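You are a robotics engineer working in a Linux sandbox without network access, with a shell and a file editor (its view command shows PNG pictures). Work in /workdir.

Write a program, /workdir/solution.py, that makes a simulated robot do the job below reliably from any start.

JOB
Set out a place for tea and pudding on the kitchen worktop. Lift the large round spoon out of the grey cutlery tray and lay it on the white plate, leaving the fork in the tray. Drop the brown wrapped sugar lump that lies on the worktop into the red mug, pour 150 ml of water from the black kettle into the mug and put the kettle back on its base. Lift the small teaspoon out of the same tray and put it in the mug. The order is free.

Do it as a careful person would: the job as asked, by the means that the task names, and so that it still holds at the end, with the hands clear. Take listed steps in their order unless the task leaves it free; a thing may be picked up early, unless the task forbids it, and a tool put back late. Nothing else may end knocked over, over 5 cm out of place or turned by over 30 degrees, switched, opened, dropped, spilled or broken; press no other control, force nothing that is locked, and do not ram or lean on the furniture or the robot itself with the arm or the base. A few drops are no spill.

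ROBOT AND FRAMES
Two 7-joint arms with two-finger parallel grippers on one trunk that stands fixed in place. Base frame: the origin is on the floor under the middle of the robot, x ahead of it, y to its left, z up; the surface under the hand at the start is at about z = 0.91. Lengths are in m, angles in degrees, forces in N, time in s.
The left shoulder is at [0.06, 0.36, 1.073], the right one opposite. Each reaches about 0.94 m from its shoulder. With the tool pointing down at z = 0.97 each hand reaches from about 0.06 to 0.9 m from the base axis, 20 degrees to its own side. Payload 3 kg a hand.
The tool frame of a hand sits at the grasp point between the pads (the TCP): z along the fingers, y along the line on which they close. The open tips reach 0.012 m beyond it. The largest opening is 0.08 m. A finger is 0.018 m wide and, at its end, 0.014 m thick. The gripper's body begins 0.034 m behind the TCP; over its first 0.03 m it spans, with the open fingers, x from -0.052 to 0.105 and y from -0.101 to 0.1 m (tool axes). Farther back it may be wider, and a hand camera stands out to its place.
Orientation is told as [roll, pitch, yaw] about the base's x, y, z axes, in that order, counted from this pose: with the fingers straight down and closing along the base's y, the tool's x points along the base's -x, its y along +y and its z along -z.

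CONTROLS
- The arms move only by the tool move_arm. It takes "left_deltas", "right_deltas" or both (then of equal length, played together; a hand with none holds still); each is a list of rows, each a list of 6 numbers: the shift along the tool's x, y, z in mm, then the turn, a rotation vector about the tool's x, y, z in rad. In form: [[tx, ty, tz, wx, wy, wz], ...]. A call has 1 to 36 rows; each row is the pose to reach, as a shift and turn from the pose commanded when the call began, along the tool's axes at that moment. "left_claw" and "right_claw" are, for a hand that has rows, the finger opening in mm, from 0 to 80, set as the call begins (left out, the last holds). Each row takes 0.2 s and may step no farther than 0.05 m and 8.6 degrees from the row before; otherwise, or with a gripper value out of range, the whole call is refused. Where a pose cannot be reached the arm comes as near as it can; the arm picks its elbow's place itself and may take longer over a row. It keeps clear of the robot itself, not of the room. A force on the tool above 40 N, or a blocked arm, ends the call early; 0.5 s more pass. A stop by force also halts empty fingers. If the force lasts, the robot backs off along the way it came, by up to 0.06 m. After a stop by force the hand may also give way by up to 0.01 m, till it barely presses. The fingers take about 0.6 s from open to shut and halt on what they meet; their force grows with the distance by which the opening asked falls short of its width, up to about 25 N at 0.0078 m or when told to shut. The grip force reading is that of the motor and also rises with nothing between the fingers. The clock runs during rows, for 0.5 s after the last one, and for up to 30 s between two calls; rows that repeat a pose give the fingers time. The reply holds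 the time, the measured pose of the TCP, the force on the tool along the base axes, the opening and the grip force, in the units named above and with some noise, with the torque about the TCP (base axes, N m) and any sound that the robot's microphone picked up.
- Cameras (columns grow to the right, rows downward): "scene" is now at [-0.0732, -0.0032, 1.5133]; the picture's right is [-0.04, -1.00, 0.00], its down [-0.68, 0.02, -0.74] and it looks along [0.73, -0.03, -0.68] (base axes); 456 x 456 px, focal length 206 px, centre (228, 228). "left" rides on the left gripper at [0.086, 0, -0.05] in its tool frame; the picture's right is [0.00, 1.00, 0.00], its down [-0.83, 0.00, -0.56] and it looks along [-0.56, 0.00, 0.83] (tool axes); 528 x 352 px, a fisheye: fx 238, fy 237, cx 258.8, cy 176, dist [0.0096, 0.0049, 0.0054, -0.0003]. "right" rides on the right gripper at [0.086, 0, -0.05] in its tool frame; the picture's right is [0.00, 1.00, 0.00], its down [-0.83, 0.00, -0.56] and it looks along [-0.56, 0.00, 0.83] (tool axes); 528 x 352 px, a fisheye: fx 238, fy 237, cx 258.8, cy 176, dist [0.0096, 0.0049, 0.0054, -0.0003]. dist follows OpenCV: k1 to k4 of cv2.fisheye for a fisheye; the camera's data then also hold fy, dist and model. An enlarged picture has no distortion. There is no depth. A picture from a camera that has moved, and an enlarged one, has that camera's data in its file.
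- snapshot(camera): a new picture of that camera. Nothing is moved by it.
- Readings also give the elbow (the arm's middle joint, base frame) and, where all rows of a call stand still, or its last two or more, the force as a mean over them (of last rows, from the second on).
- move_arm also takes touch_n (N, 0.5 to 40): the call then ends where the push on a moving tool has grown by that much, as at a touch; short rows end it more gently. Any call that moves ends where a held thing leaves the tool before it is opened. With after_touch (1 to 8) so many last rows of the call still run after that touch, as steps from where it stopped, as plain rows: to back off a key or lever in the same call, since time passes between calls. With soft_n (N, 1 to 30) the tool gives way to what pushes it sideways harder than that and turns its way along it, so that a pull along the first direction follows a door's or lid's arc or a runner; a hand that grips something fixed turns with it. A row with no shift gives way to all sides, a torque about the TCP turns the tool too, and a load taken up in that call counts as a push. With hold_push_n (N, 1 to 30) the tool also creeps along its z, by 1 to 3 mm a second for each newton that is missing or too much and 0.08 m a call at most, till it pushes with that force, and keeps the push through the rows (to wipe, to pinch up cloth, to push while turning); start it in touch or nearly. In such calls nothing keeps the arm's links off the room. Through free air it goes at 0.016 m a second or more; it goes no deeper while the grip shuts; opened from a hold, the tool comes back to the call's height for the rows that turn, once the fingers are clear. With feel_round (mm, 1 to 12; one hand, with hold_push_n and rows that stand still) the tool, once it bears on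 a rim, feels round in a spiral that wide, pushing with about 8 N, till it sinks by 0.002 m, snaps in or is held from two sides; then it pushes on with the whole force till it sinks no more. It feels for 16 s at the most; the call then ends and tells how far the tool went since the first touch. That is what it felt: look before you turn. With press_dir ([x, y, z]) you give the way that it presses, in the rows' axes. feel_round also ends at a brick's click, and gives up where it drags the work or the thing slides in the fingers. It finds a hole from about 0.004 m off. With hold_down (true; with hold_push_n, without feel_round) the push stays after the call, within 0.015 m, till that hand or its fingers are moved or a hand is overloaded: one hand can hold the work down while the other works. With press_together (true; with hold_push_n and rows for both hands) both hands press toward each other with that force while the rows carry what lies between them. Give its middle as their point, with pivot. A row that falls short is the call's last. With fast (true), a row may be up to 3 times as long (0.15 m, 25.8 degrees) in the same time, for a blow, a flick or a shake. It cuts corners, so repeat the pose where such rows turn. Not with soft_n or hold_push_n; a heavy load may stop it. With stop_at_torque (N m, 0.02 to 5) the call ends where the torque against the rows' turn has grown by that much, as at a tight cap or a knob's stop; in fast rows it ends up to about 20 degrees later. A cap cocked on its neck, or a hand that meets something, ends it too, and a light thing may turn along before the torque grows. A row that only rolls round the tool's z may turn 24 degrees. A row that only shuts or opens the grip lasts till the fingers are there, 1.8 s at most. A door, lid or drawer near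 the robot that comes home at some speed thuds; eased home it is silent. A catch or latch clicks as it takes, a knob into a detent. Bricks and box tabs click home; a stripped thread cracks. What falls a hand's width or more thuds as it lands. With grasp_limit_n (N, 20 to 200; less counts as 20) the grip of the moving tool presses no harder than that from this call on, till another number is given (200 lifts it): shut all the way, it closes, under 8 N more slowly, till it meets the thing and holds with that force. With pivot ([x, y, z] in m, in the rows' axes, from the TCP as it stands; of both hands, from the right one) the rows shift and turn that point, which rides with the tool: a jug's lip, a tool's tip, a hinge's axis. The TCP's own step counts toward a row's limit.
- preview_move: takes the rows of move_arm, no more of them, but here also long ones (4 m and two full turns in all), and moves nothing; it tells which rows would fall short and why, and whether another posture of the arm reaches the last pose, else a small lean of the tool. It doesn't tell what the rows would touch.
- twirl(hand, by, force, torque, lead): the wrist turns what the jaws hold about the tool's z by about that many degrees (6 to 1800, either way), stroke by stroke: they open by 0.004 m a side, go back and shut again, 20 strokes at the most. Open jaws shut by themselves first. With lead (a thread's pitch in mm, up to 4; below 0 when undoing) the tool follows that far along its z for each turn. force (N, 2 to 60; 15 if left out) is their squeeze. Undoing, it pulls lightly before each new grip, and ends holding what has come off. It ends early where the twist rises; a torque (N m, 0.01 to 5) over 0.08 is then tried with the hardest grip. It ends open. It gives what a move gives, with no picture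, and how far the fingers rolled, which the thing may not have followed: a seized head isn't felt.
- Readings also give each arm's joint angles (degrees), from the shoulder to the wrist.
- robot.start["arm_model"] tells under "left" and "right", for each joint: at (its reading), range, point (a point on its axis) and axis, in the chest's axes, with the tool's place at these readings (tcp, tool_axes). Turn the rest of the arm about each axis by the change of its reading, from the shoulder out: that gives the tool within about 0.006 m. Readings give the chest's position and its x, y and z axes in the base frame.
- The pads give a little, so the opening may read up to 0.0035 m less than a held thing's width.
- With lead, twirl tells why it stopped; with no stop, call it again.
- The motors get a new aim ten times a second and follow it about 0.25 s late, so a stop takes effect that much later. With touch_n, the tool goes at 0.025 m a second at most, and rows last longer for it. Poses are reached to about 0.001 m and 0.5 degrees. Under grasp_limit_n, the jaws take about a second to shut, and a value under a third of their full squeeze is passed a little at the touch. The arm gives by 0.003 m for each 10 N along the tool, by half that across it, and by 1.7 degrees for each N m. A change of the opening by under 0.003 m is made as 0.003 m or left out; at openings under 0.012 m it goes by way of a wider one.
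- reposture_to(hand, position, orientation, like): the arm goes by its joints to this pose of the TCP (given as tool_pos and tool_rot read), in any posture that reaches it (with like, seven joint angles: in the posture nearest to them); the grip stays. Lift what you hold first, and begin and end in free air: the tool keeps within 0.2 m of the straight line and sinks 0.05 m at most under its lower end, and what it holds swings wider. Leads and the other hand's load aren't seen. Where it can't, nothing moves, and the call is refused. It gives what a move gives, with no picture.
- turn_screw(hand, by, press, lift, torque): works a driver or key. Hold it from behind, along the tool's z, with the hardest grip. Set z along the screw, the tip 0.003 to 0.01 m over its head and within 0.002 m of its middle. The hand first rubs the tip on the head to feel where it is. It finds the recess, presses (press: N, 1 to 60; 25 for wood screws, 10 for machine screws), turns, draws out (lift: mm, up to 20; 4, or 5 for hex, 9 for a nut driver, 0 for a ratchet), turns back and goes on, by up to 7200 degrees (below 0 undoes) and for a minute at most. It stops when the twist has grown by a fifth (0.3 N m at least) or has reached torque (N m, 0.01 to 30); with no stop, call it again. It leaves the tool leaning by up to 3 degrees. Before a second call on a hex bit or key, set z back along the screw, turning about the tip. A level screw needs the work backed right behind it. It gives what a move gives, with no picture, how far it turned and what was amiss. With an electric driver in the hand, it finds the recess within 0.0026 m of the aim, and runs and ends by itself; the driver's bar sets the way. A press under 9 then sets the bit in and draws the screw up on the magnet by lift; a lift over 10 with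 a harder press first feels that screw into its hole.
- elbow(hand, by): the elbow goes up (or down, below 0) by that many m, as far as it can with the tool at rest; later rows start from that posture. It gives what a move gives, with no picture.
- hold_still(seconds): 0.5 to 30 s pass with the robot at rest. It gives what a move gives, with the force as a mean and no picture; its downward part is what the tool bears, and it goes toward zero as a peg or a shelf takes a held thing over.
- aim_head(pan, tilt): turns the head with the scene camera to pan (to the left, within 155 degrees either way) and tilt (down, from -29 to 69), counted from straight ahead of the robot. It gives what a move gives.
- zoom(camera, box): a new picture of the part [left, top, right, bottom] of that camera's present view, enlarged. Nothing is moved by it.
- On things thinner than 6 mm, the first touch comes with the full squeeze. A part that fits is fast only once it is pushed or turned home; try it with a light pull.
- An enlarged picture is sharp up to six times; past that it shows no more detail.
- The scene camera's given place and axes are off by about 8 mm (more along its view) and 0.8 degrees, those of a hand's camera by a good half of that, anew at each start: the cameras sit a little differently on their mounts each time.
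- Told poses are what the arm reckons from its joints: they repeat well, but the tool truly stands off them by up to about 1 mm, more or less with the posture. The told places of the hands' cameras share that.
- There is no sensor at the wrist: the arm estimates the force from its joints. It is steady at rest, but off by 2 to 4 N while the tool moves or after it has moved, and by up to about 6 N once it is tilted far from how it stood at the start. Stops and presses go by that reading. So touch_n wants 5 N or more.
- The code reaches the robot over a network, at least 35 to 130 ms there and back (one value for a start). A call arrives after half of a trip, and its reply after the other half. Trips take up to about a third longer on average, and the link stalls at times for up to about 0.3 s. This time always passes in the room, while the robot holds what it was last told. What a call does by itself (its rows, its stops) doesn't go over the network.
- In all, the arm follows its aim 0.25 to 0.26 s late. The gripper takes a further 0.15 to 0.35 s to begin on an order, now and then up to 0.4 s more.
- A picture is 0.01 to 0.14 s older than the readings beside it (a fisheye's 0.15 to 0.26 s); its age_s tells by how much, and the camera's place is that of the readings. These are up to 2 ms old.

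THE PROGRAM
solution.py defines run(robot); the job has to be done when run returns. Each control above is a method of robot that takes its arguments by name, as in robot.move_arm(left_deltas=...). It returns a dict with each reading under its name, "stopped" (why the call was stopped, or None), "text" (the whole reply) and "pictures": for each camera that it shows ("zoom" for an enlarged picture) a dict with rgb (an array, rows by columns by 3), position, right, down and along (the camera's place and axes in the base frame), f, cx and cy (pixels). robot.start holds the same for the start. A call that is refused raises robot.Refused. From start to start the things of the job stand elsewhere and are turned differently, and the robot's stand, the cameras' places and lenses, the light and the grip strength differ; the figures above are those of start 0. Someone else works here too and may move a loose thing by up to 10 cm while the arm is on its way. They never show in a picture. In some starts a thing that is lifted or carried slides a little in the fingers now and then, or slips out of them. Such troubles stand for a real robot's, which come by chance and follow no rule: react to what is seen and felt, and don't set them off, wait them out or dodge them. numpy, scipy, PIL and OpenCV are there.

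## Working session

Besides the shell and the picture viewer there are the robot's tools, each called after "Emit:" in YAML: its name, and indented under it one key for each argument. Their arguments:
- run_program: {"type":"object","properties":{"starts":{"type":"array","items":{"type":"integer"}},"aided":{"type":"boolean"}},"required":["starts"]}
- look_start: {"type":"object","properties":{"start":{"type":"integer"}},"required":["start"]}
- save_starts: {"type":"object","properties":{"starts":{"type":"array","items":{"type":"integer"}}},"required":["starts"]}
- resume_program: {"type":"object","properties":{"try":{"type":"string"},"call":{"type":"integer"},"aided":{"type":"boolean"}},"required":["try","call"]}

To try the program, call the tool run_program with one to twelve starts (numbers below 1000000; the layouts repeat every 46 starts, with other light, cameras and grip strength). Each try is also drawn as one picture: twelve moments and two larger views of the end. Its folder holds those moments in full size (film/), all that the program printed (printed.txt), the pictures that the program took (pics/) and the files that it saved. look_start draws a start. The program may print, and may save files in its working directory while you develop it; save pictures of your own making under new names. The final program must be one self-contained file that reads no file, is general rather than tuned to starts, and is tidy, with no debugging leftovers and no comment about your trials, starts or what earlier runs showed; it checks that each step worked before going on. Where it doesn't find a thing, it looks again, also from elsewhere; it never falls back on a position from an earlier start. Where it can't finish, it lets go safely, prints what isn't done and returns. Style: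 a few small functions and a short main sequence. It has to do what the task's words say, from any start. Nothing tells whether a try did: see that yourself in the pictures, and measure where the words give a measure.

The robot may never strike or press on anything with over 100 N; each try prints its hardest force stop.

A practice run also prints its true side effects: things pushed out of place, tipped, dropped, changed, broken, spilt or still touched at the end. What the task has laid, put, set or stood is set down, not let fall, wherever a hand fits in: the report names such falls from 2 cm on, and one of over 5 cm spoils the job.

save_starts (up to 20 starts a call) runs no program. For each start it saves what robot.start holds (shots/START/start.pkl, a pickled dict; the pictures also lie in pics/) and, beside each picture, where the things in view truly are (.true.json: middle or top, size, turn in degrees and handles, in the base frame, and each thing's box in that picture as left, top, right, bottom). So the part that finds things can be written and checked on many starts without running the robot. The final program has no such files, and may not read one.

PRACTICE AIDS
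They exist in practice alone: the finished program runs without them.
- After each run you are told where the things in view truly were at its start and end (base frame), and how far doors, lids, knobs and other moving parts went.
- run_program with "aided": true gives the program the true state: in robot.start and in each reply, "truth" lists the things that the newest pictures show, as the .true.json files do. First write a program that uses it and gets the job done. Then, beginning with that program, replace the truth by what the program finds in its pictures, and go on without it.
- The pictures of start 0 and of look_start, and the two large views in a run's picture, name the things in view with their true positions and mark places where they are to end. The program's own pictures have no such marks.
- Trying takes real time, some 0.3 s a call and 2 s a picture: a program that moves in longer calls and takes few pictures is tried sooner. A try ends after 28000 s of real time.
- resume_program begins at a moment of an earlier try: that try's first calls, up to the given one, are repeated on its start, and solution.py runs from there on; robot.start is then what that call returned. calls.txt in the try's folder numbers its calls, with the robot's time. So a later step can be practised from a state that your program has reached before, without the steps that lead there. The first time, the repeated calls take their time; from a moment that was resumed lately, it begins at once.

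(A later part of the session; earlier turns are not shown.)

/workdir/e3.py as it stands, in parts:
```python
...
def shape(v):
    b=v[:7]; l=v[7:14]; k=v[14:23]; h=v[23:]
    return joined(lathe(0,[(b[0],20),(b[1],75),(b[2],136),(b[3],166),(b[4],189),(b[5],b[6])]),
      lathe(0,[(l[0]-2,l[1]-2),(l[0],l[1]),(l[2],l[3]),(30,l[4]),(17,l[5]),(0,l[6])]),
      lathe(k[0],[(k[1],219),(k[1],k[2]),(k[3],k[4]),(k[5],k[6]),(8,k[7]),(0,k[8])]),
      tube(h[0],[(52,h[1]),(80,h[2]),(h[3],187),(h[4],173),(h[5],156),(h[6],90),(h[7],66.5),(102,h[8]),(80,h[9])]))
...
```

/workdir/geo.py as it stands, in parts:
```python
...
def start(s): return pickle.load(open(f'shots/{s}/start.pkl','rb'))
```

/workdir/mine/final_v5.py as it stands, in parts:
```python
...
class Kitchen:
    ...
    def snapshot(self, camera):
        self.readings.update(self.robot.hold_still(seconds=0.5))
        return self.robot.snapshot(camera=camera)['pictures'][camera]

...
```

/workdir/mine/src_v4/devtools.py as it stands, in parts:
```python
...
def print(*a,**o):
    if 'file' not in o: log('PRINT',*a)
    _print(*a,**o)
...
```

View /workdir/runs/063_start347/film.png

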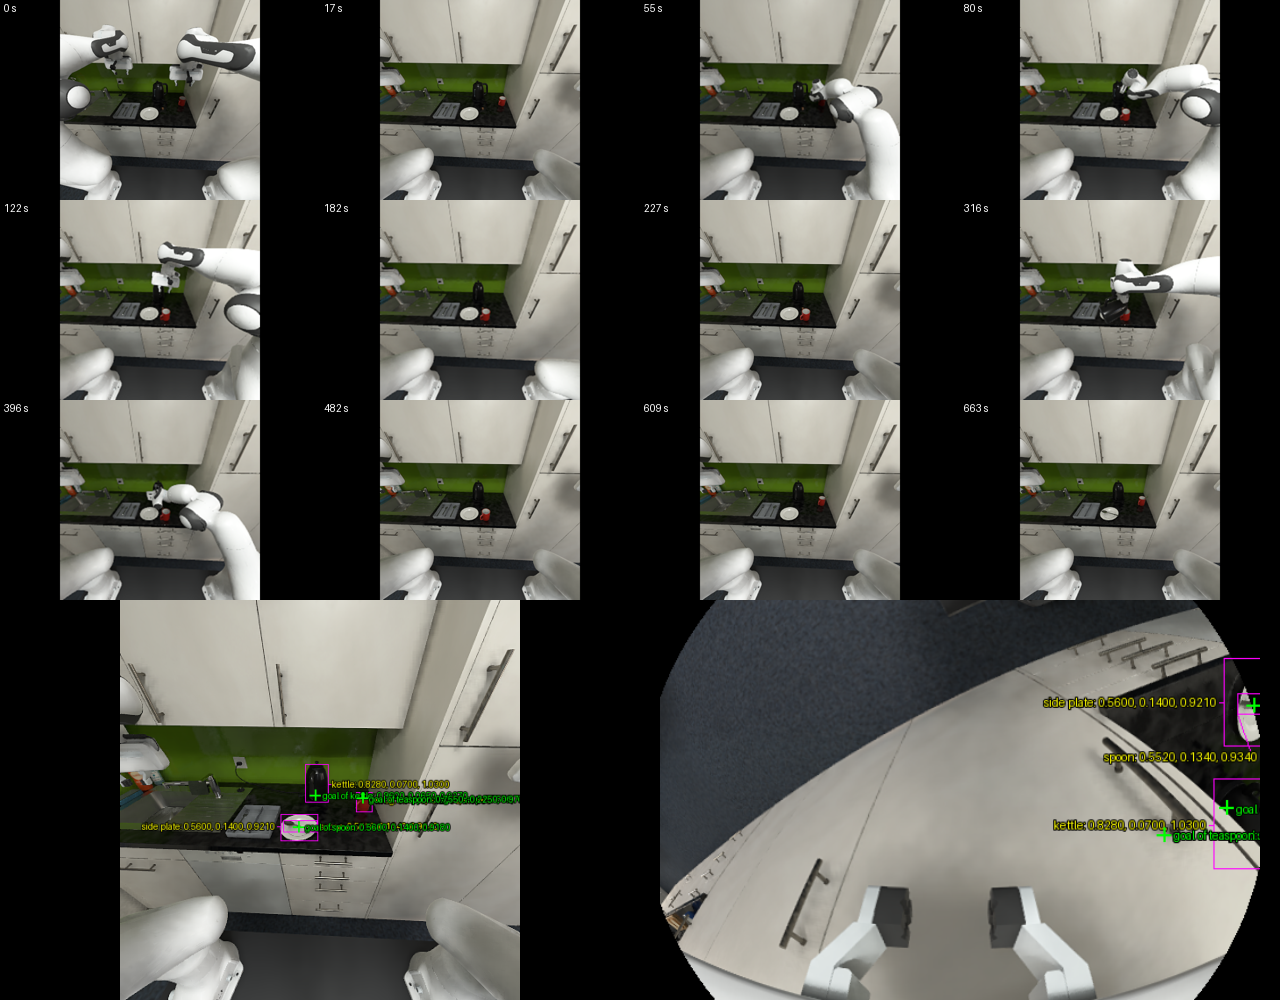

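View /workdir/runs/063_start352/film.png

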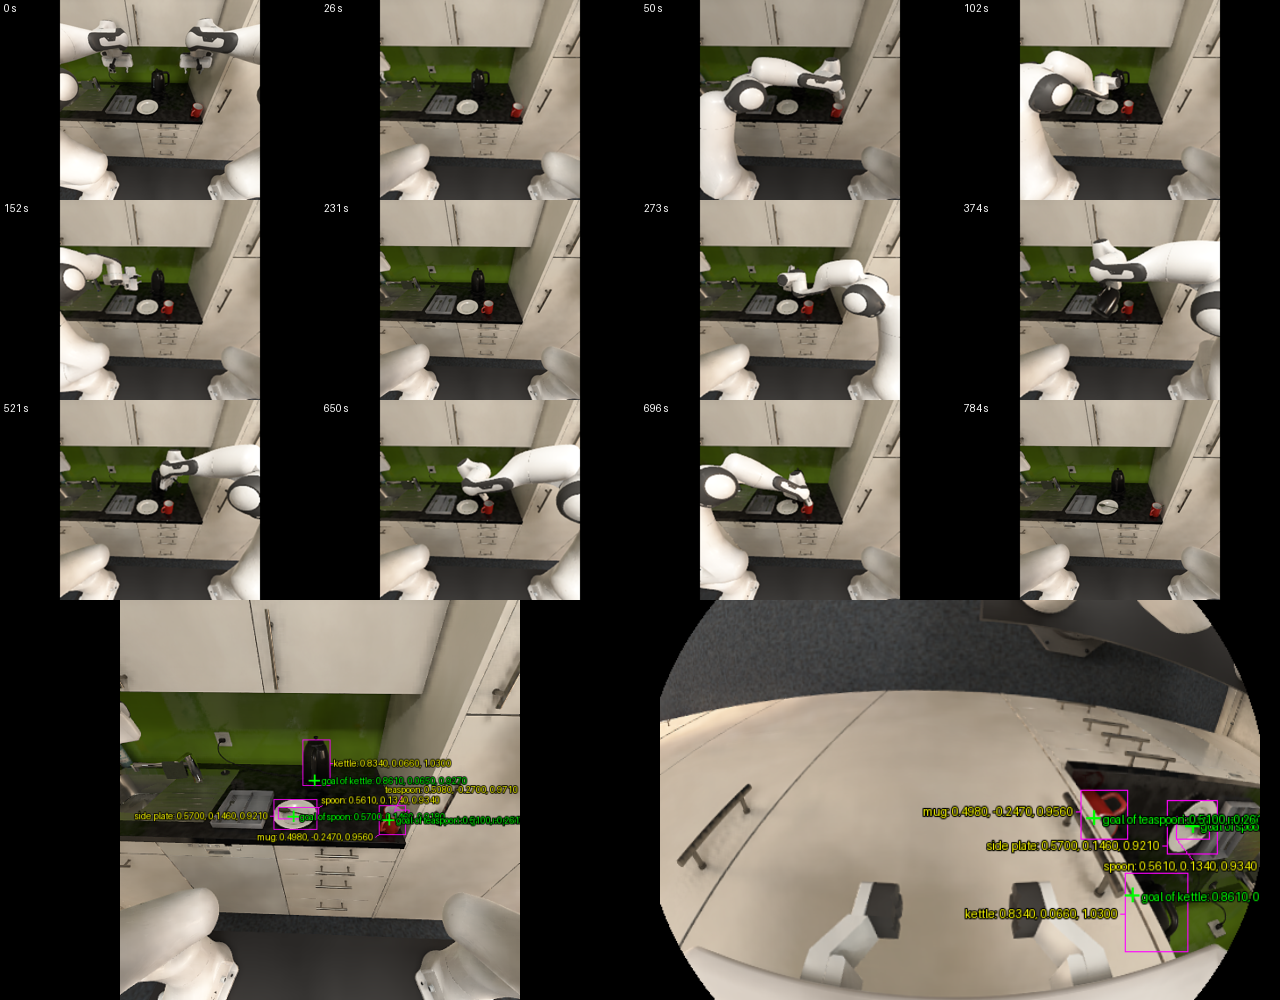

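```bash
cd /workdir && awk '{printf "%s:%s:%s  ", $1,$2,$4; if (NR%8==0) print ""}' runs/063_start352/calls.txt | sed -n 10,42p; echo; ls runs/063_start352/pics | grep png | tr '\n' ' '; echo; ls runs/063_start347/pics | grep png | tail -30 | tr '\n' ' '; sed -n 1000,1352p solution.py
```

```text
73:138.2:move_arm  74:141.1:reposture_to  75:143.7:reposture_to  76:145.6:reposture_to  77:148.0:reposture_to  78:149.9:reposture_to  79:151.8:reposture_to  80:152.8:hold_still  
81:152.8:snapshot  82:154.9:reposture_to  83:156.8:reposture_to  84:158.3:reposture_to  85:159.4:reposture_to  86:160.7:reposture_to  87:162.8:reposture_to  88:164.2:reposture_to  
89:165.3:hold_still  90:165.3:snapshot  91:176.9:reposture_to  92:178.0:move_arm  93:181.0:move_arm  94:182.7:move_arm  95:184.9:move_arm  96:186.4:move_arm  
97:188.0:move_arm  98:189.6:reposture_to  99:191.6:reposture_to  100:193.4:reposture_to  101:195.2:reposture_to  102:196.9:reposture_to  103:198.1:reposture_to  104:200.8:reposture_to  
105:202.6:reposture_to  106:203.6:hold_still  107:203.7:snapshot  108:206.1:reposture_to  109:207.2:hold_still  110:207.2:snapshot  111:226.1:reposture_to  112:228.0:reposture_to  
113:230.1:reposture_to  114:231.1:hold_still  115:231.2:snapshot  116:231.2:zoom  117:238.7:reposture_to  118:240.0:reposture_to  119:241.6:reposture_to  120:243.9:reposture_to  
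121:246.7:move_arm  122:247.8:move_arm  123:250.0:reposture_to  124:251.5:reposture_to  125:254.7:reposture_to  126:257.5:reposture_to  127:258.6:hold_still  128:258.6:snapshot  
129:258.7:zoom  130:262.1:reposture_to  131:263.2:reposture_to  132:265.2:reposture_to  133:267.5:reposture_to  134:268.6:hold_still  135:268.6:snapshot  136:270.9:reposture_to  
137:272.6:reposture_to  138:273.7:hold_still  139:273.7:snapshot  140:276.1:reposture_to  141:278.1:reposture_to  142:279.9:reposture_to  143:282.6:reposture_to  144:285.0:reposture_to  
145:286.7:reposture_to  146:288.5:reposture_to  147:289.7:reposture_to  148:292.4:reposture_to  149:295.0:reposture_to  150:296.3:reposture_to  151:297.4:hold_still  152:297.4:snapshot  
153:311.4:reposture_to  154:313.3:reposture_to  155:314.7:reposture_to  156:315.8:hold_still  157:315.8:snapshot  158:315.9:zoom  159:322.3:reposture_to  160:324.5:reposture_to  
161:326.7:reposture_to  162:328.8:reposture_to  163:330.9:reposture_to  164:332.1:reposture_to  165:333.6:move_arm  166:336.9:move_arm  167:338.9:move_arm  168:340.0:move_arm  
169:341.1:hold_still  170:341.1:snapshot  171:345.5:move_arm  172:346.6:hold_still  173:346.6:snapshot  174:355.5:move_arm  175:358.9:move_arm  176:359.9:hold_still  
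177:359.9:snapshot  178:361.5:hold_still  179:361.5:snapshot  180:361.6:zoom  181:364.7:move_arm  182:369.0:move_arm  183:371.6:move_arm  184:372.6:hold_still  
185:372.6:snapshot  186:374.2:hold_still  187:374.3:snapshot  188:374.3:zoom  189:377.5:move_arm  190:381.2:move_arm  191:383.8:move_arm  192:384.8:hold_still  
193:384.8:snapshot  194:386.4:hold_still  195:386.5:snapshot  196:386.5:zoom  197:389.8:move_arm  198:393.3:move_arm  199:396.0:move_arm  200:397.0:hold_still  
201:397.1:snapshot  202:398.6:hold_still  203:398.7:snapshot  204:398.8:zoom  205:402.0:move_arm  206:405.5:move_arm  207:408.1:move_arm  208:409.1:hold_still  
209:409.1:snapshot  210:410.8:hold_still  211:410.8:snapshot  212:410.9:zoom  213:414.0:move_arm  214:417.6:move_arm  215:420.3:move_arm  216:421.3:hold_still  
217:421.4:snapshot  218:423.0:hold_still  219:423.0:snapshot  220:423.1:zoom  221:426.3:move_arm  222:430.2:move_arm  223:432.8:move_arm  224:433.8:hold_still  
225:433.9:snapshot  226:435.4:hold_still  227:435.4:snapshot  228:435.5:zoom  229:438.7:move_arm  230:442.2:move_arm  231:444.8:move_arm  232:445.8:hold_still  
233:445.9:snapshot  234:447.6:hold_still  235:447.6:snapshot  236:447.7:zoom  237:450.9:move_arm  238:454.5:move_arm  239:457.0:move_arm  240:458.1:hold_still  
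241:458.1:snapshot  242:459.7:hold_still  243:459.8:snapshot  244:459.8:zoom  245:463.1:move_arm  246:466.4:move_arm  247:469.3:move_arm  248:470.3:hold_still  
249:470.4:snapshot  250:472.0:hold_still  251:472.1:snapshot  252:472.1:zoom  253:477.0:move_arm  254:478.1:reposture_to  255:484.5:move_arm  256:485.2:move_arm  
257:486.3:hold_still  258:486.3:snapshot  259:489.2:move_arm  260:490.3:hold_still  261:490.3:snapshot  262:491.9:move_arm  263:494.6:move_arm  264:495.7:hold_still  
265:495.7:snapshot  266:497.4:move_arm  267:499.6:move_arm  268:501.3:move_arm  269:502.5:reposture_to  270:504.6:reposture_to  271:505.7:hold_still  272:505.7:snapshot  
273:507.8:reposture_to  274:509.7:reposture_to  275:510.7:hold_still  276:510.8:snapshot  277:520.6:reposture_to  278:522.2:reposture_to  279:524.6:reposture_to  280:526.0:reposture_to  
281:529.0:reposture_to  282:530.1:hold_still  283:530.1:snapshot  284:530.2:zoom  285:533.5:reposture_to  286:535.1:reposture_to  287:536.9:reposture_to  288:539.3:reposture_to  
289:540.6:reposture_to  290:542.0:reposture_to  291:543.0:hold_still  292:543.0:snapshot  293:546.9:reposture_to  294:548.4:move_arm  295:549.1:move_arm  296:550.2:hold_still  
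297:550.2:snapshot  298:552.0:move_arm  299:553.0:hold_still  300:553.1:snapshot  301:558.5:move_arm  302:560.5:move_arm  303:566.0:move_arm  304:567.1:hold_still  
305:567.1:snapshot  306:569.2:move_arm  307:570.7:move_arm  308:573.1:move_arm  309:574.7:reposture_to  310:575.7:hold_still  311:575.7:snapshot  312:578.8:reposture_to  
313:580.3:reposture_to  314:581.7:reposture_to  315:583.0:reposture_to  316:584.0:hold_still  317:584.0:snapshot  318:584.1:zoom  319:588.1:reposture_to  320:589.7:reposture_to  
321:590.8:hold_still  322:590.8:snapshot  323:596.2:reposture_to  324:598.4:reposture_to  325:600.7:reposture_to  326:602.8:reposture_to  327:604.0:move_arm  328:604.7:move_arm  
329:605.7:hold_still  330:605.8:snapshot  331:608.1:move_arm  332:609.2:hold_still  333:609.2:snapshot  334:615.3:move_arm  335:616.0:move_arm  336:617.6:move_arm  

000_left.png 000_right.png 000_scene.png 002_left.png 004_right.png 006_scene.png 017_scene.png 019_scene.png 020_zoom.png 029_right.png 041_left.png 044_left.png 051_left.png 060_left.png 063_left.png 068_left.png 100_left.png 110_right.png 130_left.png 133_left.png 139_scene.png 140_zoom.png 155_scene.png 156_zoom.png 162_right.png 167_right.png 181_left.png 187_scene.png 188_zoom.png 201_right.png 204_right.png 209_right.png 211_right.png 212_zoom.png 217_right.png 219_right.png 221_zoom.png 226_right.png 228_right.png 229_zoom.png 235_right.png 237_right.png 238_zoom.png 243_right.png 245_right.png 246_zoom.png 252_right.png 254_right.png 255_zoom.png 260_right.png 262_right.png 263_zoom.png 269_right.png 271_right.png 272_zoom.png 277_right.png 279_right.png 280_zoom.png 286_right.png 288_right.png 289_zoom.png 295_right.png 298_right.png 303_right.png 310_right.png 314_right.png 322_scene.png 323_zoom.png 331_right.png 336_right.png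 339_right.png 345_right.png 351_right.png 357_scene.png 358_zoom.png 362_left.png 370_left.png 373_left.png 380_left.png 394_right.png 401_scene.png 402_zoom.png 408_right.png 416_left.png 419_left.png 425_left.png 437_right.png 443_scene.png 444_zoom.png 448_left.png 453_left.png 456_left.png 462_left.png 471_left.png 
255_right.png 260_right.png 268_scene.png 269_zoom.png 274_left.png 280_left.png 283_left.png 289_left.png 295_left.png 299_scene.png 300_zoom.png 304_left.png 310_left.png 313_left.png 320_left.png 329_left.png 334_scene.png 335_zoom.png 338_left.png 348_right.png 351_right.png 357_right.png 364_right.png 374_scene.png 375_zoom.png 379_left.png 384_left.png 387_left.png 394_left.png 402_left.png     poses['goal'] = poses.get('home', poses['mug'])
    if apart(poses['mug'], poses['goal']) > 0.02:
        move_mug(kitchen)


# ---------------------------------------------------------------- the kettle (its x points to the handle)

VOLUME, ENOUGH = 150, 140                        # ml: the aim, and the least that counts as poured
LIP = np.array([-0.06, 0, 0.196])                # where the water leaves
BAR = shift(0.1115, 0, 0.159)                    # the point of the handle at which it hangs in the shut fingers
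HULL = np.concatenate([ring(radius, z)[0][::5] for radius, z in ((0.076, 0), (0.074, 0.075), (0.071, 0.15), (0.052, 0.208))]
                      + [[(-0.009, 0, 0.242), (0.056, -0.098, 0.022)]])
POUR_BOUNDS = [(0, 240), (-1, 1), (-0.15, 0.05), (-0.1, 0.1), (0, 0.06)]

# What is noted as the kettle is seized: the arm, its picture, the kettle's pose, the tool's pose in the kettle's frame,
# and the upward force on the empty hand.
Seized = namedtuple('Seized', 'arm picture stood grasp unloaded')


def on_handle(lean, aside, dip, flip):
    """The tool's pose on the upper bend of the handle, and its cost."""
    bend = shift(0.079, 0, 0.16) @ tool(180, lean) @ shift(z=-0.033) @ turn('x', aside) @ turn('y', dip)
    return bend @ turn('z', 180 * (flip > 0)) @ shift(z=-0.003), (aside / 150) ** 2 + (dip / 100) ** 2


def on_knob(heading, lean, flip):
    return shift(-0.01, 0, 0.231) @ tool(heading, lean, 180 * (flip > 0)) @ shift(z=-0.003), ((lean - 55) / 70) ** 2


def hanging(aside):
    """The tool's pose with the fingers shut round the handle's bar."""
    return BAR @ tool(180 - aside, 90, 180) @ shift(z=0.0183)


def rocked(grasp):
    """The same once the kettle is tipped, and has sunk against the fingers."""
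    return BAR @ turn('y', -13) @ inv(BAR) @ grasp


def reaching(aside):
    """The same before the fingers shut."""
    return shift(0.001, 0, -0.009) @ hanging(aside) @ shift(z=0.003)


def pouring(mug, heading, tilt, side=0):
    """The kettle's pose with its lip over the mug, or to one side of that."""
    back, up = np.interp(tilt, [45, 62], [0.05, 0.018]), np.interp(tilt, [45, 60, 70, 85], [0.12, 0.066, 0.039, 0.024])
    aside = 0.065 * np.sign(side) + 0.045 * side
    return shift(*spot(mug)) @ turn('z', heading) @ shift(back, aside, RIM + up) @ turn('y', -tilt) @ shift(*-LIP)


def swing(stand, over, bow):
    """The kettle's poses from above its stand to a tilted pose; it tilts late."""
    start, end = (spot(pose @ shift(*LIP)) for pose in (shift(z=0.05) @ stand, over))
    change = wrap(heading_of(over) - heading_of(stand))
    return [frame(np.eye(3), start + (end - start) * share + np.stack(bow, -1) * np.sin(np.pi * share))
            @ turn('z', heading_of(stand) + change * share) @ turn('y', -45 * share ** 2) @ shift(*-LIP) for share in np.linspace(0, 1, 10)]


def pour_path(poses, stand, grasp, heading, side, *bow):
    """The tool's way from above the kettle's stand to a full pour. The camera has to face the side on which the mug shows."""
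    way = [pose @ grasp for pose in swing(stand, pouring(poses['mug'], heading, 45), bow)]
    way += [pouring(poses['mug'], heading, tilt, side * out) @ rocked(grasp)
            for tilt, out in ((55, 0.01), (66, 1), (77, 0), (79, 1), (89, 0), (100, 0), (92, 1))]
    averted = np.maximum(np.sign(side) * grasp[..., 1, 2] - 0.15, 0)
    return Path(way, 2 * averted + (1 - np.abs(side)) / 5, {0: place(inv(grasp), HULL), 10: place(inv(rocked(grasp)), HULL)})


def lift_path(poses, stand, aside, *values):
    onward, start = pour_path(poses, stand, hanging(aside), *values), stand @ reaching(aside)
    return Path([start @ shift(z=-0.07), start] + onward.poses, onward.cost + (aside / 90) ** 2,
                {0: fingers(40), **{stop + 2: load for stop, load in onward.loads.items()}})


def azimuth(poses):
    """Where the handle points, counted from the back wall round by the front."""
    return (heading_of(poses['kettle']) - heading_of(poses['room'])) % 360


def on_base(poses, azimuth):
    return shift(*spot(poses['kettle'])) @ turn('z', heading_of(poses['room']) + azimuth)


def seated(poses):
    """Tells whether the kettle stands upright in its base."""
    return apart(poses['kettle'], poses['base']) < 0.02 and poses['kettle'][2, 2] > np.cos(np.radians(1.2))


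def with_lean(pictures, pose, score):
    """Corrects the finding of an upright kettle if one side of its foot stands on the rim of its base."""
    free, options = pose, dict(about=shift(z=0.17), first=300)
    for reach in ((0.006, 0.006, 0.009, 3, 5, 5), (0.002, 0.002, 0.002, 1, 2, 2)):
        free, _ = fit(pictures, 'kettle', free, reach, tries=2, **options)
    if place(free, ring(0.076, 0)[0])[:, 2].max() < SEAT + 0.0056:
        return pose, score
    return best(fit(pictures, 'kettle', turned, (0.005, 0.005, 0.003, 6, 2, 2), rounds=14, **options)
                for turned in free @ turn('z', np.arange(0, 360, 10)))


def find_kettle(kitchen):
    """Measures the standing kettle from two sides: where it was last seen, else all along the wall."""
    poses = kitchen.poses
    known = [spot(poses['kettle'])] if 'kettle' in poses else []
    for x, y, _ in [*known, *place(poses['room'], [(-0.18, y, 0) for y in (0.2, 0.4, 0.6)])]:
        pictures = [kitchen.view((x, y, SEAT + 0.13), sorted((0, 2 * wish)), (65, 85), (0.25, 0.32), wish) for wish in (-35, 35)]
        pose, score = with_lean(pictures, *locate_kettle(pictures, [(x, y, SEAT)]))
        if score > MODELS['kettle'].least and apart(pose, shift(x, y)) < 0.115:
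            poses['kettle'] = pose
            poses.setdefault('base', pose)
            return
    raise Failed('the kettle is nowhere to be seen')


def plan_stroke(kitchen, by, hold, bounds):
    """Gives the arm, its posture and the tool's poses that turn the kettle on its base by up to that much, and how far they do."""
    poses = kitchen.poses

    def path(part, *values):
        grasp, cost = hold(*values)
        turning = [on_base(poses, azimuth(poses) + part * share) @ grasp for share in np.linspace(0, 1, 9)]
        return Path([turning[0] @ shift(z=-0.06), *turning, turning[-1] @ shift(z=-0.05)], cost + np.abs(by - part) / 300, {0: fingers(48)})

    values, q, arm = kitchen.choose('turn the kettle', path, [sorted((np.clip(by, -15, 15), by)), *bounds, (-1, 1)], ['kettle handle'])
    return arm, q, path(*values).poses[1:-1], values[0]


def stroke(kitchen, by):
    """Turns the kettle by its handle. Where that is out of reach, the lid's knob has to do; it slips unless it goes slowly."""
    try:
        pace, (arm, q, way, part) = 4, plan_stroke(kitchen, np.clip(by, -110, 110), on_handle, [(15, 75), (-65, 65), (-25, 25)])
    except Failed:
        pace, (arm, q, way, part) = 0.4, plan_stroke(kitchen, np.clip(by, -40, 40), on_knob, [(-180, 180), (30, 80)])
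    arm.travel(q)
    arm.grip(48)
    arm.go(way[0], step=0.008, touch_n=12)
    if not 0.015 < arm.grip(0) < 0.035:
        raise Failed('the fingers missed the kettle')
    arm.go(*way[1:], step=0.008, swing=pace)
    kitchen.poses['kettle'] = on_base(kitchen.poses, azimuth(kitchen.poses) + part)
    release(arm, 48, 0.05)


def turn_kettle(kitchen):
    """Turns the handle to where an arm can lift the kettle and pour."""
    poses = kitchen.poses
    find_kettle(kitchen)
    (wanted, *_), *_ = kitchen.choose('pour', lambda turned, *values: lift_path(poses, on_base(poses, turned), *values),
                                      [(90, 300), (-30, 30)] + POUR_BOUNDS, ['kettle'], 3)
    for _ in range(8):
        if abs(wanted - azimuth(poses)) < 7:
            return
        stroke(kitchen, wanted - azimuth(poses))
        find_kettle(kitchen)
    raise Failed('the kettle does not turn')


def in_hand(arm, picture, grasp):
    """The tool's pose in the frame of the tipped kettle, which rocks in the fingers."""
    pose = arm.pose @ shift(z=-0.0183) @ frame(grasp[:3, :3].T, (0, 0, 0)) @ inv(BAR)
    for reach, depth in (((0.002, 0.002, 0.004, 13, 1, 3), 0.005), ((0.002, 0.002, 0.002, 2, 0.5, 1), 0.002)):
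        pose, score = fit([picture], 'kettle', pose, reach, depth, about=BAR, first=2000)
    if score < MODELS['kettle'].least / 2:
        raise Failed('the kettle does not hang in the fingers')
    return inv(pose) @ arm.pose


def near_base(kitchen, seized):
    """The pose of the kettle that hangs over its base, from how it looked there when it was seized."""
    arm, before, stood, grasp, _ = seized
    picture, pose, points = kitchen.photo(arm.hand), arm.pose @ inv(grasp), before.skin(MODELS['kettle'], stood)
    points = points[points[:, 2] > 0.08]
    for blur, reach in ((2, (0.002, 0.002, 0.014, 14, 8, 4)), (0.5, (0.001, 0.001, 0.004, 2, 2, 1))):
        look, image = before.sample(before.detail(blur), place(stood[None], points)), picture.detail(blur)

        def likeness(poses):
            return -np.nanmean(np.sqrt(0.01 + (picture.sample(image, place(poses, points)) - look) ** 2 @ np.float32([1, 1, 1])), 1)

        pose, _ = adjust(likeness, pose, reach, BAR)
    return pose


def seize_kettle(kitchen):
    """Shuts the fingers round the handle of the standing kettle."""
    poses = kitchen.poses
    (aside, *_), q, arm = kitchen.choose('lift the kettle', lambda *values: lift_path(poses, poses['kettle'], *values),
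                                         [(-30, 30)] + POUR_BOUNDS, ['kettle'])
    arm.travel(q)
    arm.grip(40)
    arm.go(poses['kettle'] @ reaching(aside), step=0.008, touch_n=12)
    unloaded = arm.read('contact_force')[2]
    if arm.grip(0) > 0.006:
        raise Failed('the fingers do not shut round the handle')
    arm.go(poses['kettle'] @ shift(z=-0.005) @ hanging(aside), step=0.002)
    picture = kitchen.photo(arm.hand)
    stood, _ = fit([picture], 'kettle', poses['kettle'], (0.002, 0.002, 0, 8), 0.005, about=BAR)
    stood, _ = fit([picture], 'kettle', stood, (0.002, 0.002, 0.003, 2), about=BAR)
    return Seized(arm, picture, stood, inv(stood) @ arm.pose, unloaded)


def water(picture, mug):
    """How much (ml) the mug holds, from the height at which its inner wall turns bluish."""
    heights, eye = np.arange(0.006, 0.08, 0.0005), spot(picture.camera)
    wall = place(mug, ring(0.0346, 0)[0][:, None] + heights[:, None] * (0, 0, 1))
    mouth = wall + (eye - wall) * (TOP + RIM - wall[..., 2:]) / (eye[2] - wall[..., 2:])
    r, g, b = np.moveaxis(picture.sample(picture.rgb + 1, wall), -1, 0)
    shown = np.linalg.norm((mouth - spot(mug))[..., :2], axis=-1) < 0.033
    blue = np.where(shown & (g > 0.5 * np.nanpercentile(g[shown], 90)), np.log(b / r), np.nan)
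    steps = np.clip(blue[:, :-6] - blue[:, 6:], -0.15, 0.15)
    counts = np.isfinite(steps).sum(0)
    steps = ndimage.gaussian_filter1d(np.nansum(steps, 0) / (counts + 4), 1)
    if counts[heights[3:-3] > 0.03].min() < 4:
        raise Failed('the inside of the mug is hidden')
    return (heights[steps.argmax() + 3] - 0.007) * 3760 if steps.max() > 0.03 else 0


def gauge(kitchen, arm, grasp):
    """Reads the mug's level with the hand that holds the kettle beside it. Gives the grasp as it is now."""
    mug, picture = kitchen.poses['mug'], kitchen.photo(arm.hand)
    if not kitchen.stays(picture, 'mug'):
        raise Failed('the mug has been moved')
    close = kitchen.photo(arm.hand, place(mug, ring(0.05, RIM)[0]))
    mug, _ = fit([close], 'mug', mug, (0.008, 0.008))
    kitchen.volume = water(close, fit([close], 'mug', mug, (0.001, 0.001), depth=0.001)[0])
    return in_hand(arm, picture, grasp)


def pour(kitchen, arm, grasp, heading, side):
    """Pours in short dips and reads the level after each. The dips deepen till water comes, and grow shallow toward the end."""
    tipped = rocked(grasp)

    def aim(tilt, side=0):
        stray = place(tipped @ inv(grasp), [LIP])[0] - LIP
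        return pouring(kitchen.poses['mug'], heading, tilt, side) @ shift(*-stray) @ tipped

    dry, dip, volumes = 71, 3.5, []              # a tilt at which no water comes, and how far a dip goes beyond it
    while dry < 100 and len(volumes) < 30:
        arm.go(aim(dry - 5, side), step=0.012, swing=2.5)
        grasp = gauge(kitchen, arm, tipped)
        volumes.append(kitchen.volume)
        if kitchen.volume > VOLUME - 4:
            return
        if kitchen.volume < volumes[0] + 5:
            dry += dip
        else:
            dose, wanted = volumes[-1] - volumes[-2], min(35, 0.65 * (VOLUME - kitchen.volume))
            dry, dip = dry + dose / 38, np.clip(dip + (wanted - dose) / 11, -2, 6.5)
        arm.go(aim(dry - 5), step=0.012, swing=2.5)
        arm.go(*[aim(dry + dip)] * 3, aim(dry - 5), step=0.012, swing=2.5, rest=5)
    raise Failed('the kettle is empty')


def set_kettle_down(kitchen, seized, seat):
    """Lowers the kettle onto its base until it stands there as it did before, and lets go."""
    arm = seized.arm
    for rise in (0, 0.02, 0.02):
        arm.move(shift(z=rise) @ arm.pose, step=0.004)
        for _ in range(2):
            arm.move(shift(z=0.015) @ seat @ inv(near_base(kitchen, seized)) @ arm.pose, step=0.005, swing=2)
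        arm.move(shift(z=-0.02) @ arm.pose, step=0.002)
        kitchen.poses['kettle'] = near_base(kitchen, seized)
        if np.linalg.norm(spot(kitchen.poses['kettle']) - spot(seat)) < 0.009:
            break
    arm.move(shift(z=-0.002) @ arm.pose)
    release(arm, 40, 0.07)


def serve(kitchen, arm, grasp, seat):
    """Carries the lifted kettle to the mug, pours, and comes back through the same postures."""
    def path(*values):
        return pour_path(kitchen.poses, seat, grasp, *values)

    values, *_ = kitchen.choose('carry the kettle on', path, POUR_BOUNDS, ['kettle'], busy=arm)
    way = path(*values).poses[:10]
    arm.go(*way, step=0.02, swing=3)
    posture = arm.q
    try:
        pour(kitchen, arm, grasp, *values[:2])
    finally:
        arm.go(way[-1], step=0.02, swing=3)
        arm.travel(posture)
        arm.go(*way[::-1], step=0.02, swing=3)


def pour_water(kitchen):
    poses = kitchen.poses
    fetch_mug(kitchen)
    turn_kettle(kitchen)
    kitchen.survey()
    if apart(poses['mug'], poses['goal']) > 0.05:
        raise Failed('the mug has been moved')
    seized = seize_kettle(kitchen)
    arm, middle = seized.arm, (spot(poses['base']) + spot(seized.stood)) / 2 if seated(poses) else spot(poses['base'])
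    seat = shift(*middle) @ turn('z', heading_of(seized.stood))
    del poses['kettle']
    try:
        arm.go(shift(z=0.055) @ arm.pose, step=0.004)
        hangs = near_base(kitchen, seized)
        if seized.unloaded - arm.read('contact_force')[2] < 3:
            raise Failed('the kettle does not hang in the fingers')
        seat = shift(*middle) @ turn('z', heading_of(hangs))
        if kitchen.volume < ENOUGH:
            serve(kitchen, arm, inv(hangs) @ arm.pose, seat)
    finally:
        set_kettle_down(kitchen, seized, seat)


def water_poured(kitchen):
    """Tells whether the level last read was right, and the kettle is back in its base."""
    if kitchen.volume >= ENOUGH:
        find_kettle(kitchen)
        return seated(kitchen.poses)


# ---------------------------------------------------------------- the job

def let_go(kitchen):
    """Puts what a hand holds back the way it came, and gets the hands clear."""
    for arm in kitchen.arms:
        if not arm.parked:
            if arm.trail and arm.read('width') > 0.001:
                arm.move(*arm.trail[::-1], step=0.01, touch_n=10)
            arm.grip(np.clip(1000 * arm.read('width') + 20, 30, 80))
            arm.move(arm.pose @ shift(z=-0.05), step=0.01, touch_n=10)


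def safely(kitchen, *actions):
    """Gives what the last of the actions gives. Where one fails, it says why and lets go."""
    try:
        return [action(kitchen) for action in actions][-1]
    except Failed as trouble:
        print(trouble)
        let_go(kitchen)


def attempt(kitchen, step, check):
    """Takes a step from a fresh survey until it is seen to have worked. Tells whether it has."""
    for _ in range(8):
        safely(kitchen, Kitchen.survey, step)
        if safely(kitchen, check):
            return True


STEPS = [(pour_water, water_poured), (drop_sugar, sugar_in_mug), (stand_teaspoon, teaspoon_in_mug),
         (return_mug, mug_at_goal), (lay_spoon, spoon_on_plate)]


def run(robot):
    kitchen = Kitchen(robot)
    ready = any(safely(kitchen, Kitchen.get_ready) for _ in range(3))
    for step, check in STEPS:
        if not (ready and attempt(kitchen, step, check)):
            print('not done:', step.__name__.replace('_', ' '))
    safely(kitchen, Kitchen.park)
```

```bash
cd /workdir && cmp solution.py mine/final_v5.py && cat > solution.py <<'EOF'
def run(robot):
    print(robot.start.get('stopped'))
    print(robot.start.get('text'))
    robot.snapshot(camera='right')
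    robot.aim_head(pan=-30, tilt=25)
    robot.snapshot(camera='scene')
EOF
python3 - <<'EOF'
import cv2, numpy as np
ims=[cv2.imread(f'/workdir/runs/063_start347/pics/{n}.png') for n in ('295_left','329_left','364_right')]
h=max(i.shape[0] for i in ims)
cv2.imwrite('/workdir/mine/m347.png', cv2.resize(np.hstack(ims), None, fx=1.2, fy=1.2))
EOF
```

```text
(no output)
```

Emit:
resume_program:
  try: "063_start352"
  call: 120

```text
start 352: the program ran to its end; ended at 245 s after 3 calls; force stops 1, the hardest at 71 N; side effects: mug was pushed out of place; picture: runs/064_start352/film.png
truly, at the start (base frame, m): spoon middle [0.6, 0.325, 0.917], turned 0.0 degrees; side plate middle [0.57, 0.146, 0.921], turned 8.0 degrees; wrapped sugar lump middle [0.778, -0.195, 0.916], turned -36.0 degrees; mug middle [0.494, -0.253, 0.956], turned 132.0 degrees; kettle middle [0.866, 0.036, 1.03], turned -78.0 degrees; teaspoon middle [0.6, 0.415, 0.917], turned 0.0 degrees; spoon tray middle [0.6, 0.38, 0.925], turned 90.0 degrees; fork middle [0.6, 0.465, 0.917], turned 0.0 degrees; kettle lid middle [0.861, 0.061, 1.136], turned to -0.0 degrees (shut 0.0, open 82.0); kettle switch middle [0.78, -0.007, 0.948], turned to 0.0 degrees (shut 0.0, open 14.0)
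truly, at the end (base frame, m): spoon middle [0.6, 0.325, 0.917], turned 0.0 degrees; side plate middle [0.57, 0.146, 0.921], turned 8.0 degrees; wrapped sugar lump middle [0.778, -0.195, 0.916], turned -36.0 degrees; mug middle [0.521, -0.023, 0.956], turned 131.0 degrees; kettle middle [0.832, 0.065, 1.03], turned 179.0 degrees; teaspoon middle [0.6, 0.415, 0.917], turned 0.0 degrees
truly, parts that move: kettle lid turns from 0 (shut) to 82 (open) degrees: -0 at the start, -0 to -0 on the way, -0 at the end; kettle switch turns from 0 (shut) to 14 (open) degrees: 0 at the start, 0 to 0 on the way, 0 at the end; cutlery drawer slides from 0 (shut) to 420 (open) mm: 0 at the start, 0 to 0 on the way, 0 at the end; portion drawer slides from 0 (shut) to 420 (open) mm: 0 at the start, 0 to 0 on the way, 0 at the end; fridge door turns from 0 (shut) to 105 (open) degrees: 0 at the start, 0 to 0 on the way, 0 at the end; tap lever turns from 0 (shut) to 28 (open) degrees: -0 at the start, -0 to -0 on the way, -0 at the end; pantry door turns from 0 (shut) to 105 (open) degrees: 0 at the start, 0 to 0 on the way, 0 at the end; drinks cupboard door turns from 0 (shut) to 105 (open) degrees: 0 at the start, 0 to 0 on the way, 0 at the end
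stopped (right hand): the force on the tool passed its limit at 71 N (the readings are from after the stop); the commanded pose is now the measured one
t: 243.8
left_tool_pos: [0.3318, 0.5499, 1.3007]
left_tool_rot: [0.1, -0.3, 35.7]
left_contact_force: [1.1, 0.3, 1.8]
left_wrist_torque: [-0.03, 0.35, 0.03]
left_width: 0.0298
left_gripper_force: 0.1
left_joint angles: [-24.0, -37.7, -6.6, 119.7, -4.3, 97.6, 5.8]
left_elbow: [-0.061, 0.3159, 1.373]
right_tool_pos: [0.4184, -0.2974, 1.5421]
right_tool_rot: [-55.3, 12.6, 34.5]
right_contact_force: [-13.9, -3.7, 5.1]
right_wrist_torque: [0.42, -0.7, -0.41]
right_width: 0.0474
right_gripper_force: 0.1
right_joint angles: [75.2, -22.1, -19.0, 83.6, -74.6, 126.9, -25.9]
right_elbow: [0.074, -0.412, 1.3951]
chest position: [-0.0005, -0.0001, 1.073]
chest axes: [[1.0, 0.0005, 0.0009], [-0.0005, 1.0, 0.0], [-0.0009, 0.0, 1.0]]
head pan, tilt: [1.9, 38.4]
stops so far: 1, the hardest at 71 N
stopped (right hand): the force on the tool passed its limit at 71 N (the readings are from after the stop); the commanded pose is now the measured one
```

```bash
cd /workdir && cp mine/final_v5.py solution.py && cmp solution.py runs/063_start352/solution.py && echo restored && ls runs | tail -2 && cat runs/064*/printed.txt && ls runs/064*/pics | tail
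```

```text
restored
063_start357
064_start352
stopped (right hand): the force on the tool passed its limit at 71 N (the readings are from after the stop); the commanded pose is now the measured one
t: 243.8
left_tool_pos: [0.3318, 0.5499, 1.3007]
left_tool_rot: [0.1, -0.3, 35.7]
left_contact_force: [1.1, 0.3, 1.8]
left_wrist_torque: [-0.03, 0.35, 0.03]
left_width: 0.0298
left_gripper_force: 0.1
left_joint angles: [-24.0, -37.7, -6.6, 119.7, -4.3, 97.6, 5.8]
left_elbow: [-0.061, 0.3159, 1.373]
right_tool_pos: [0.4184, -0.2974, 1.5421]
right_tool_rot: [-55.3, 12.6, 34.5]
right_contact_force: [-13.9, -3.7, 5.1]
right_wrist_torque: [0.42, -0.7, -0.41]
right_width: 0.0474
right_gripper_force: 0.1
right_joint angles: [75.2, -22.1, -19.0, 83.6, -74.6, 126.9, -25.9]
right_elbow: [0.074, -0.412, 1.3951]
chest position: [-0.0005, -0.0001, 1.073]
chest axes: [[1.0, 0.0005, 0.0009], [-0.0005, 1.0, 0.0], [-0.0009, 0.0, 1.0]]
head pan, tilt: [1.9, 38.4]
stops so far: 1, the hardest at 71 N
stopped (right hand): the force on the tool passed its limit at 71 N (the readings are from after the stop); the commanded pose is now the measured one
148_right.json
148_right.png
150_scene.json
150_scene.png
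```

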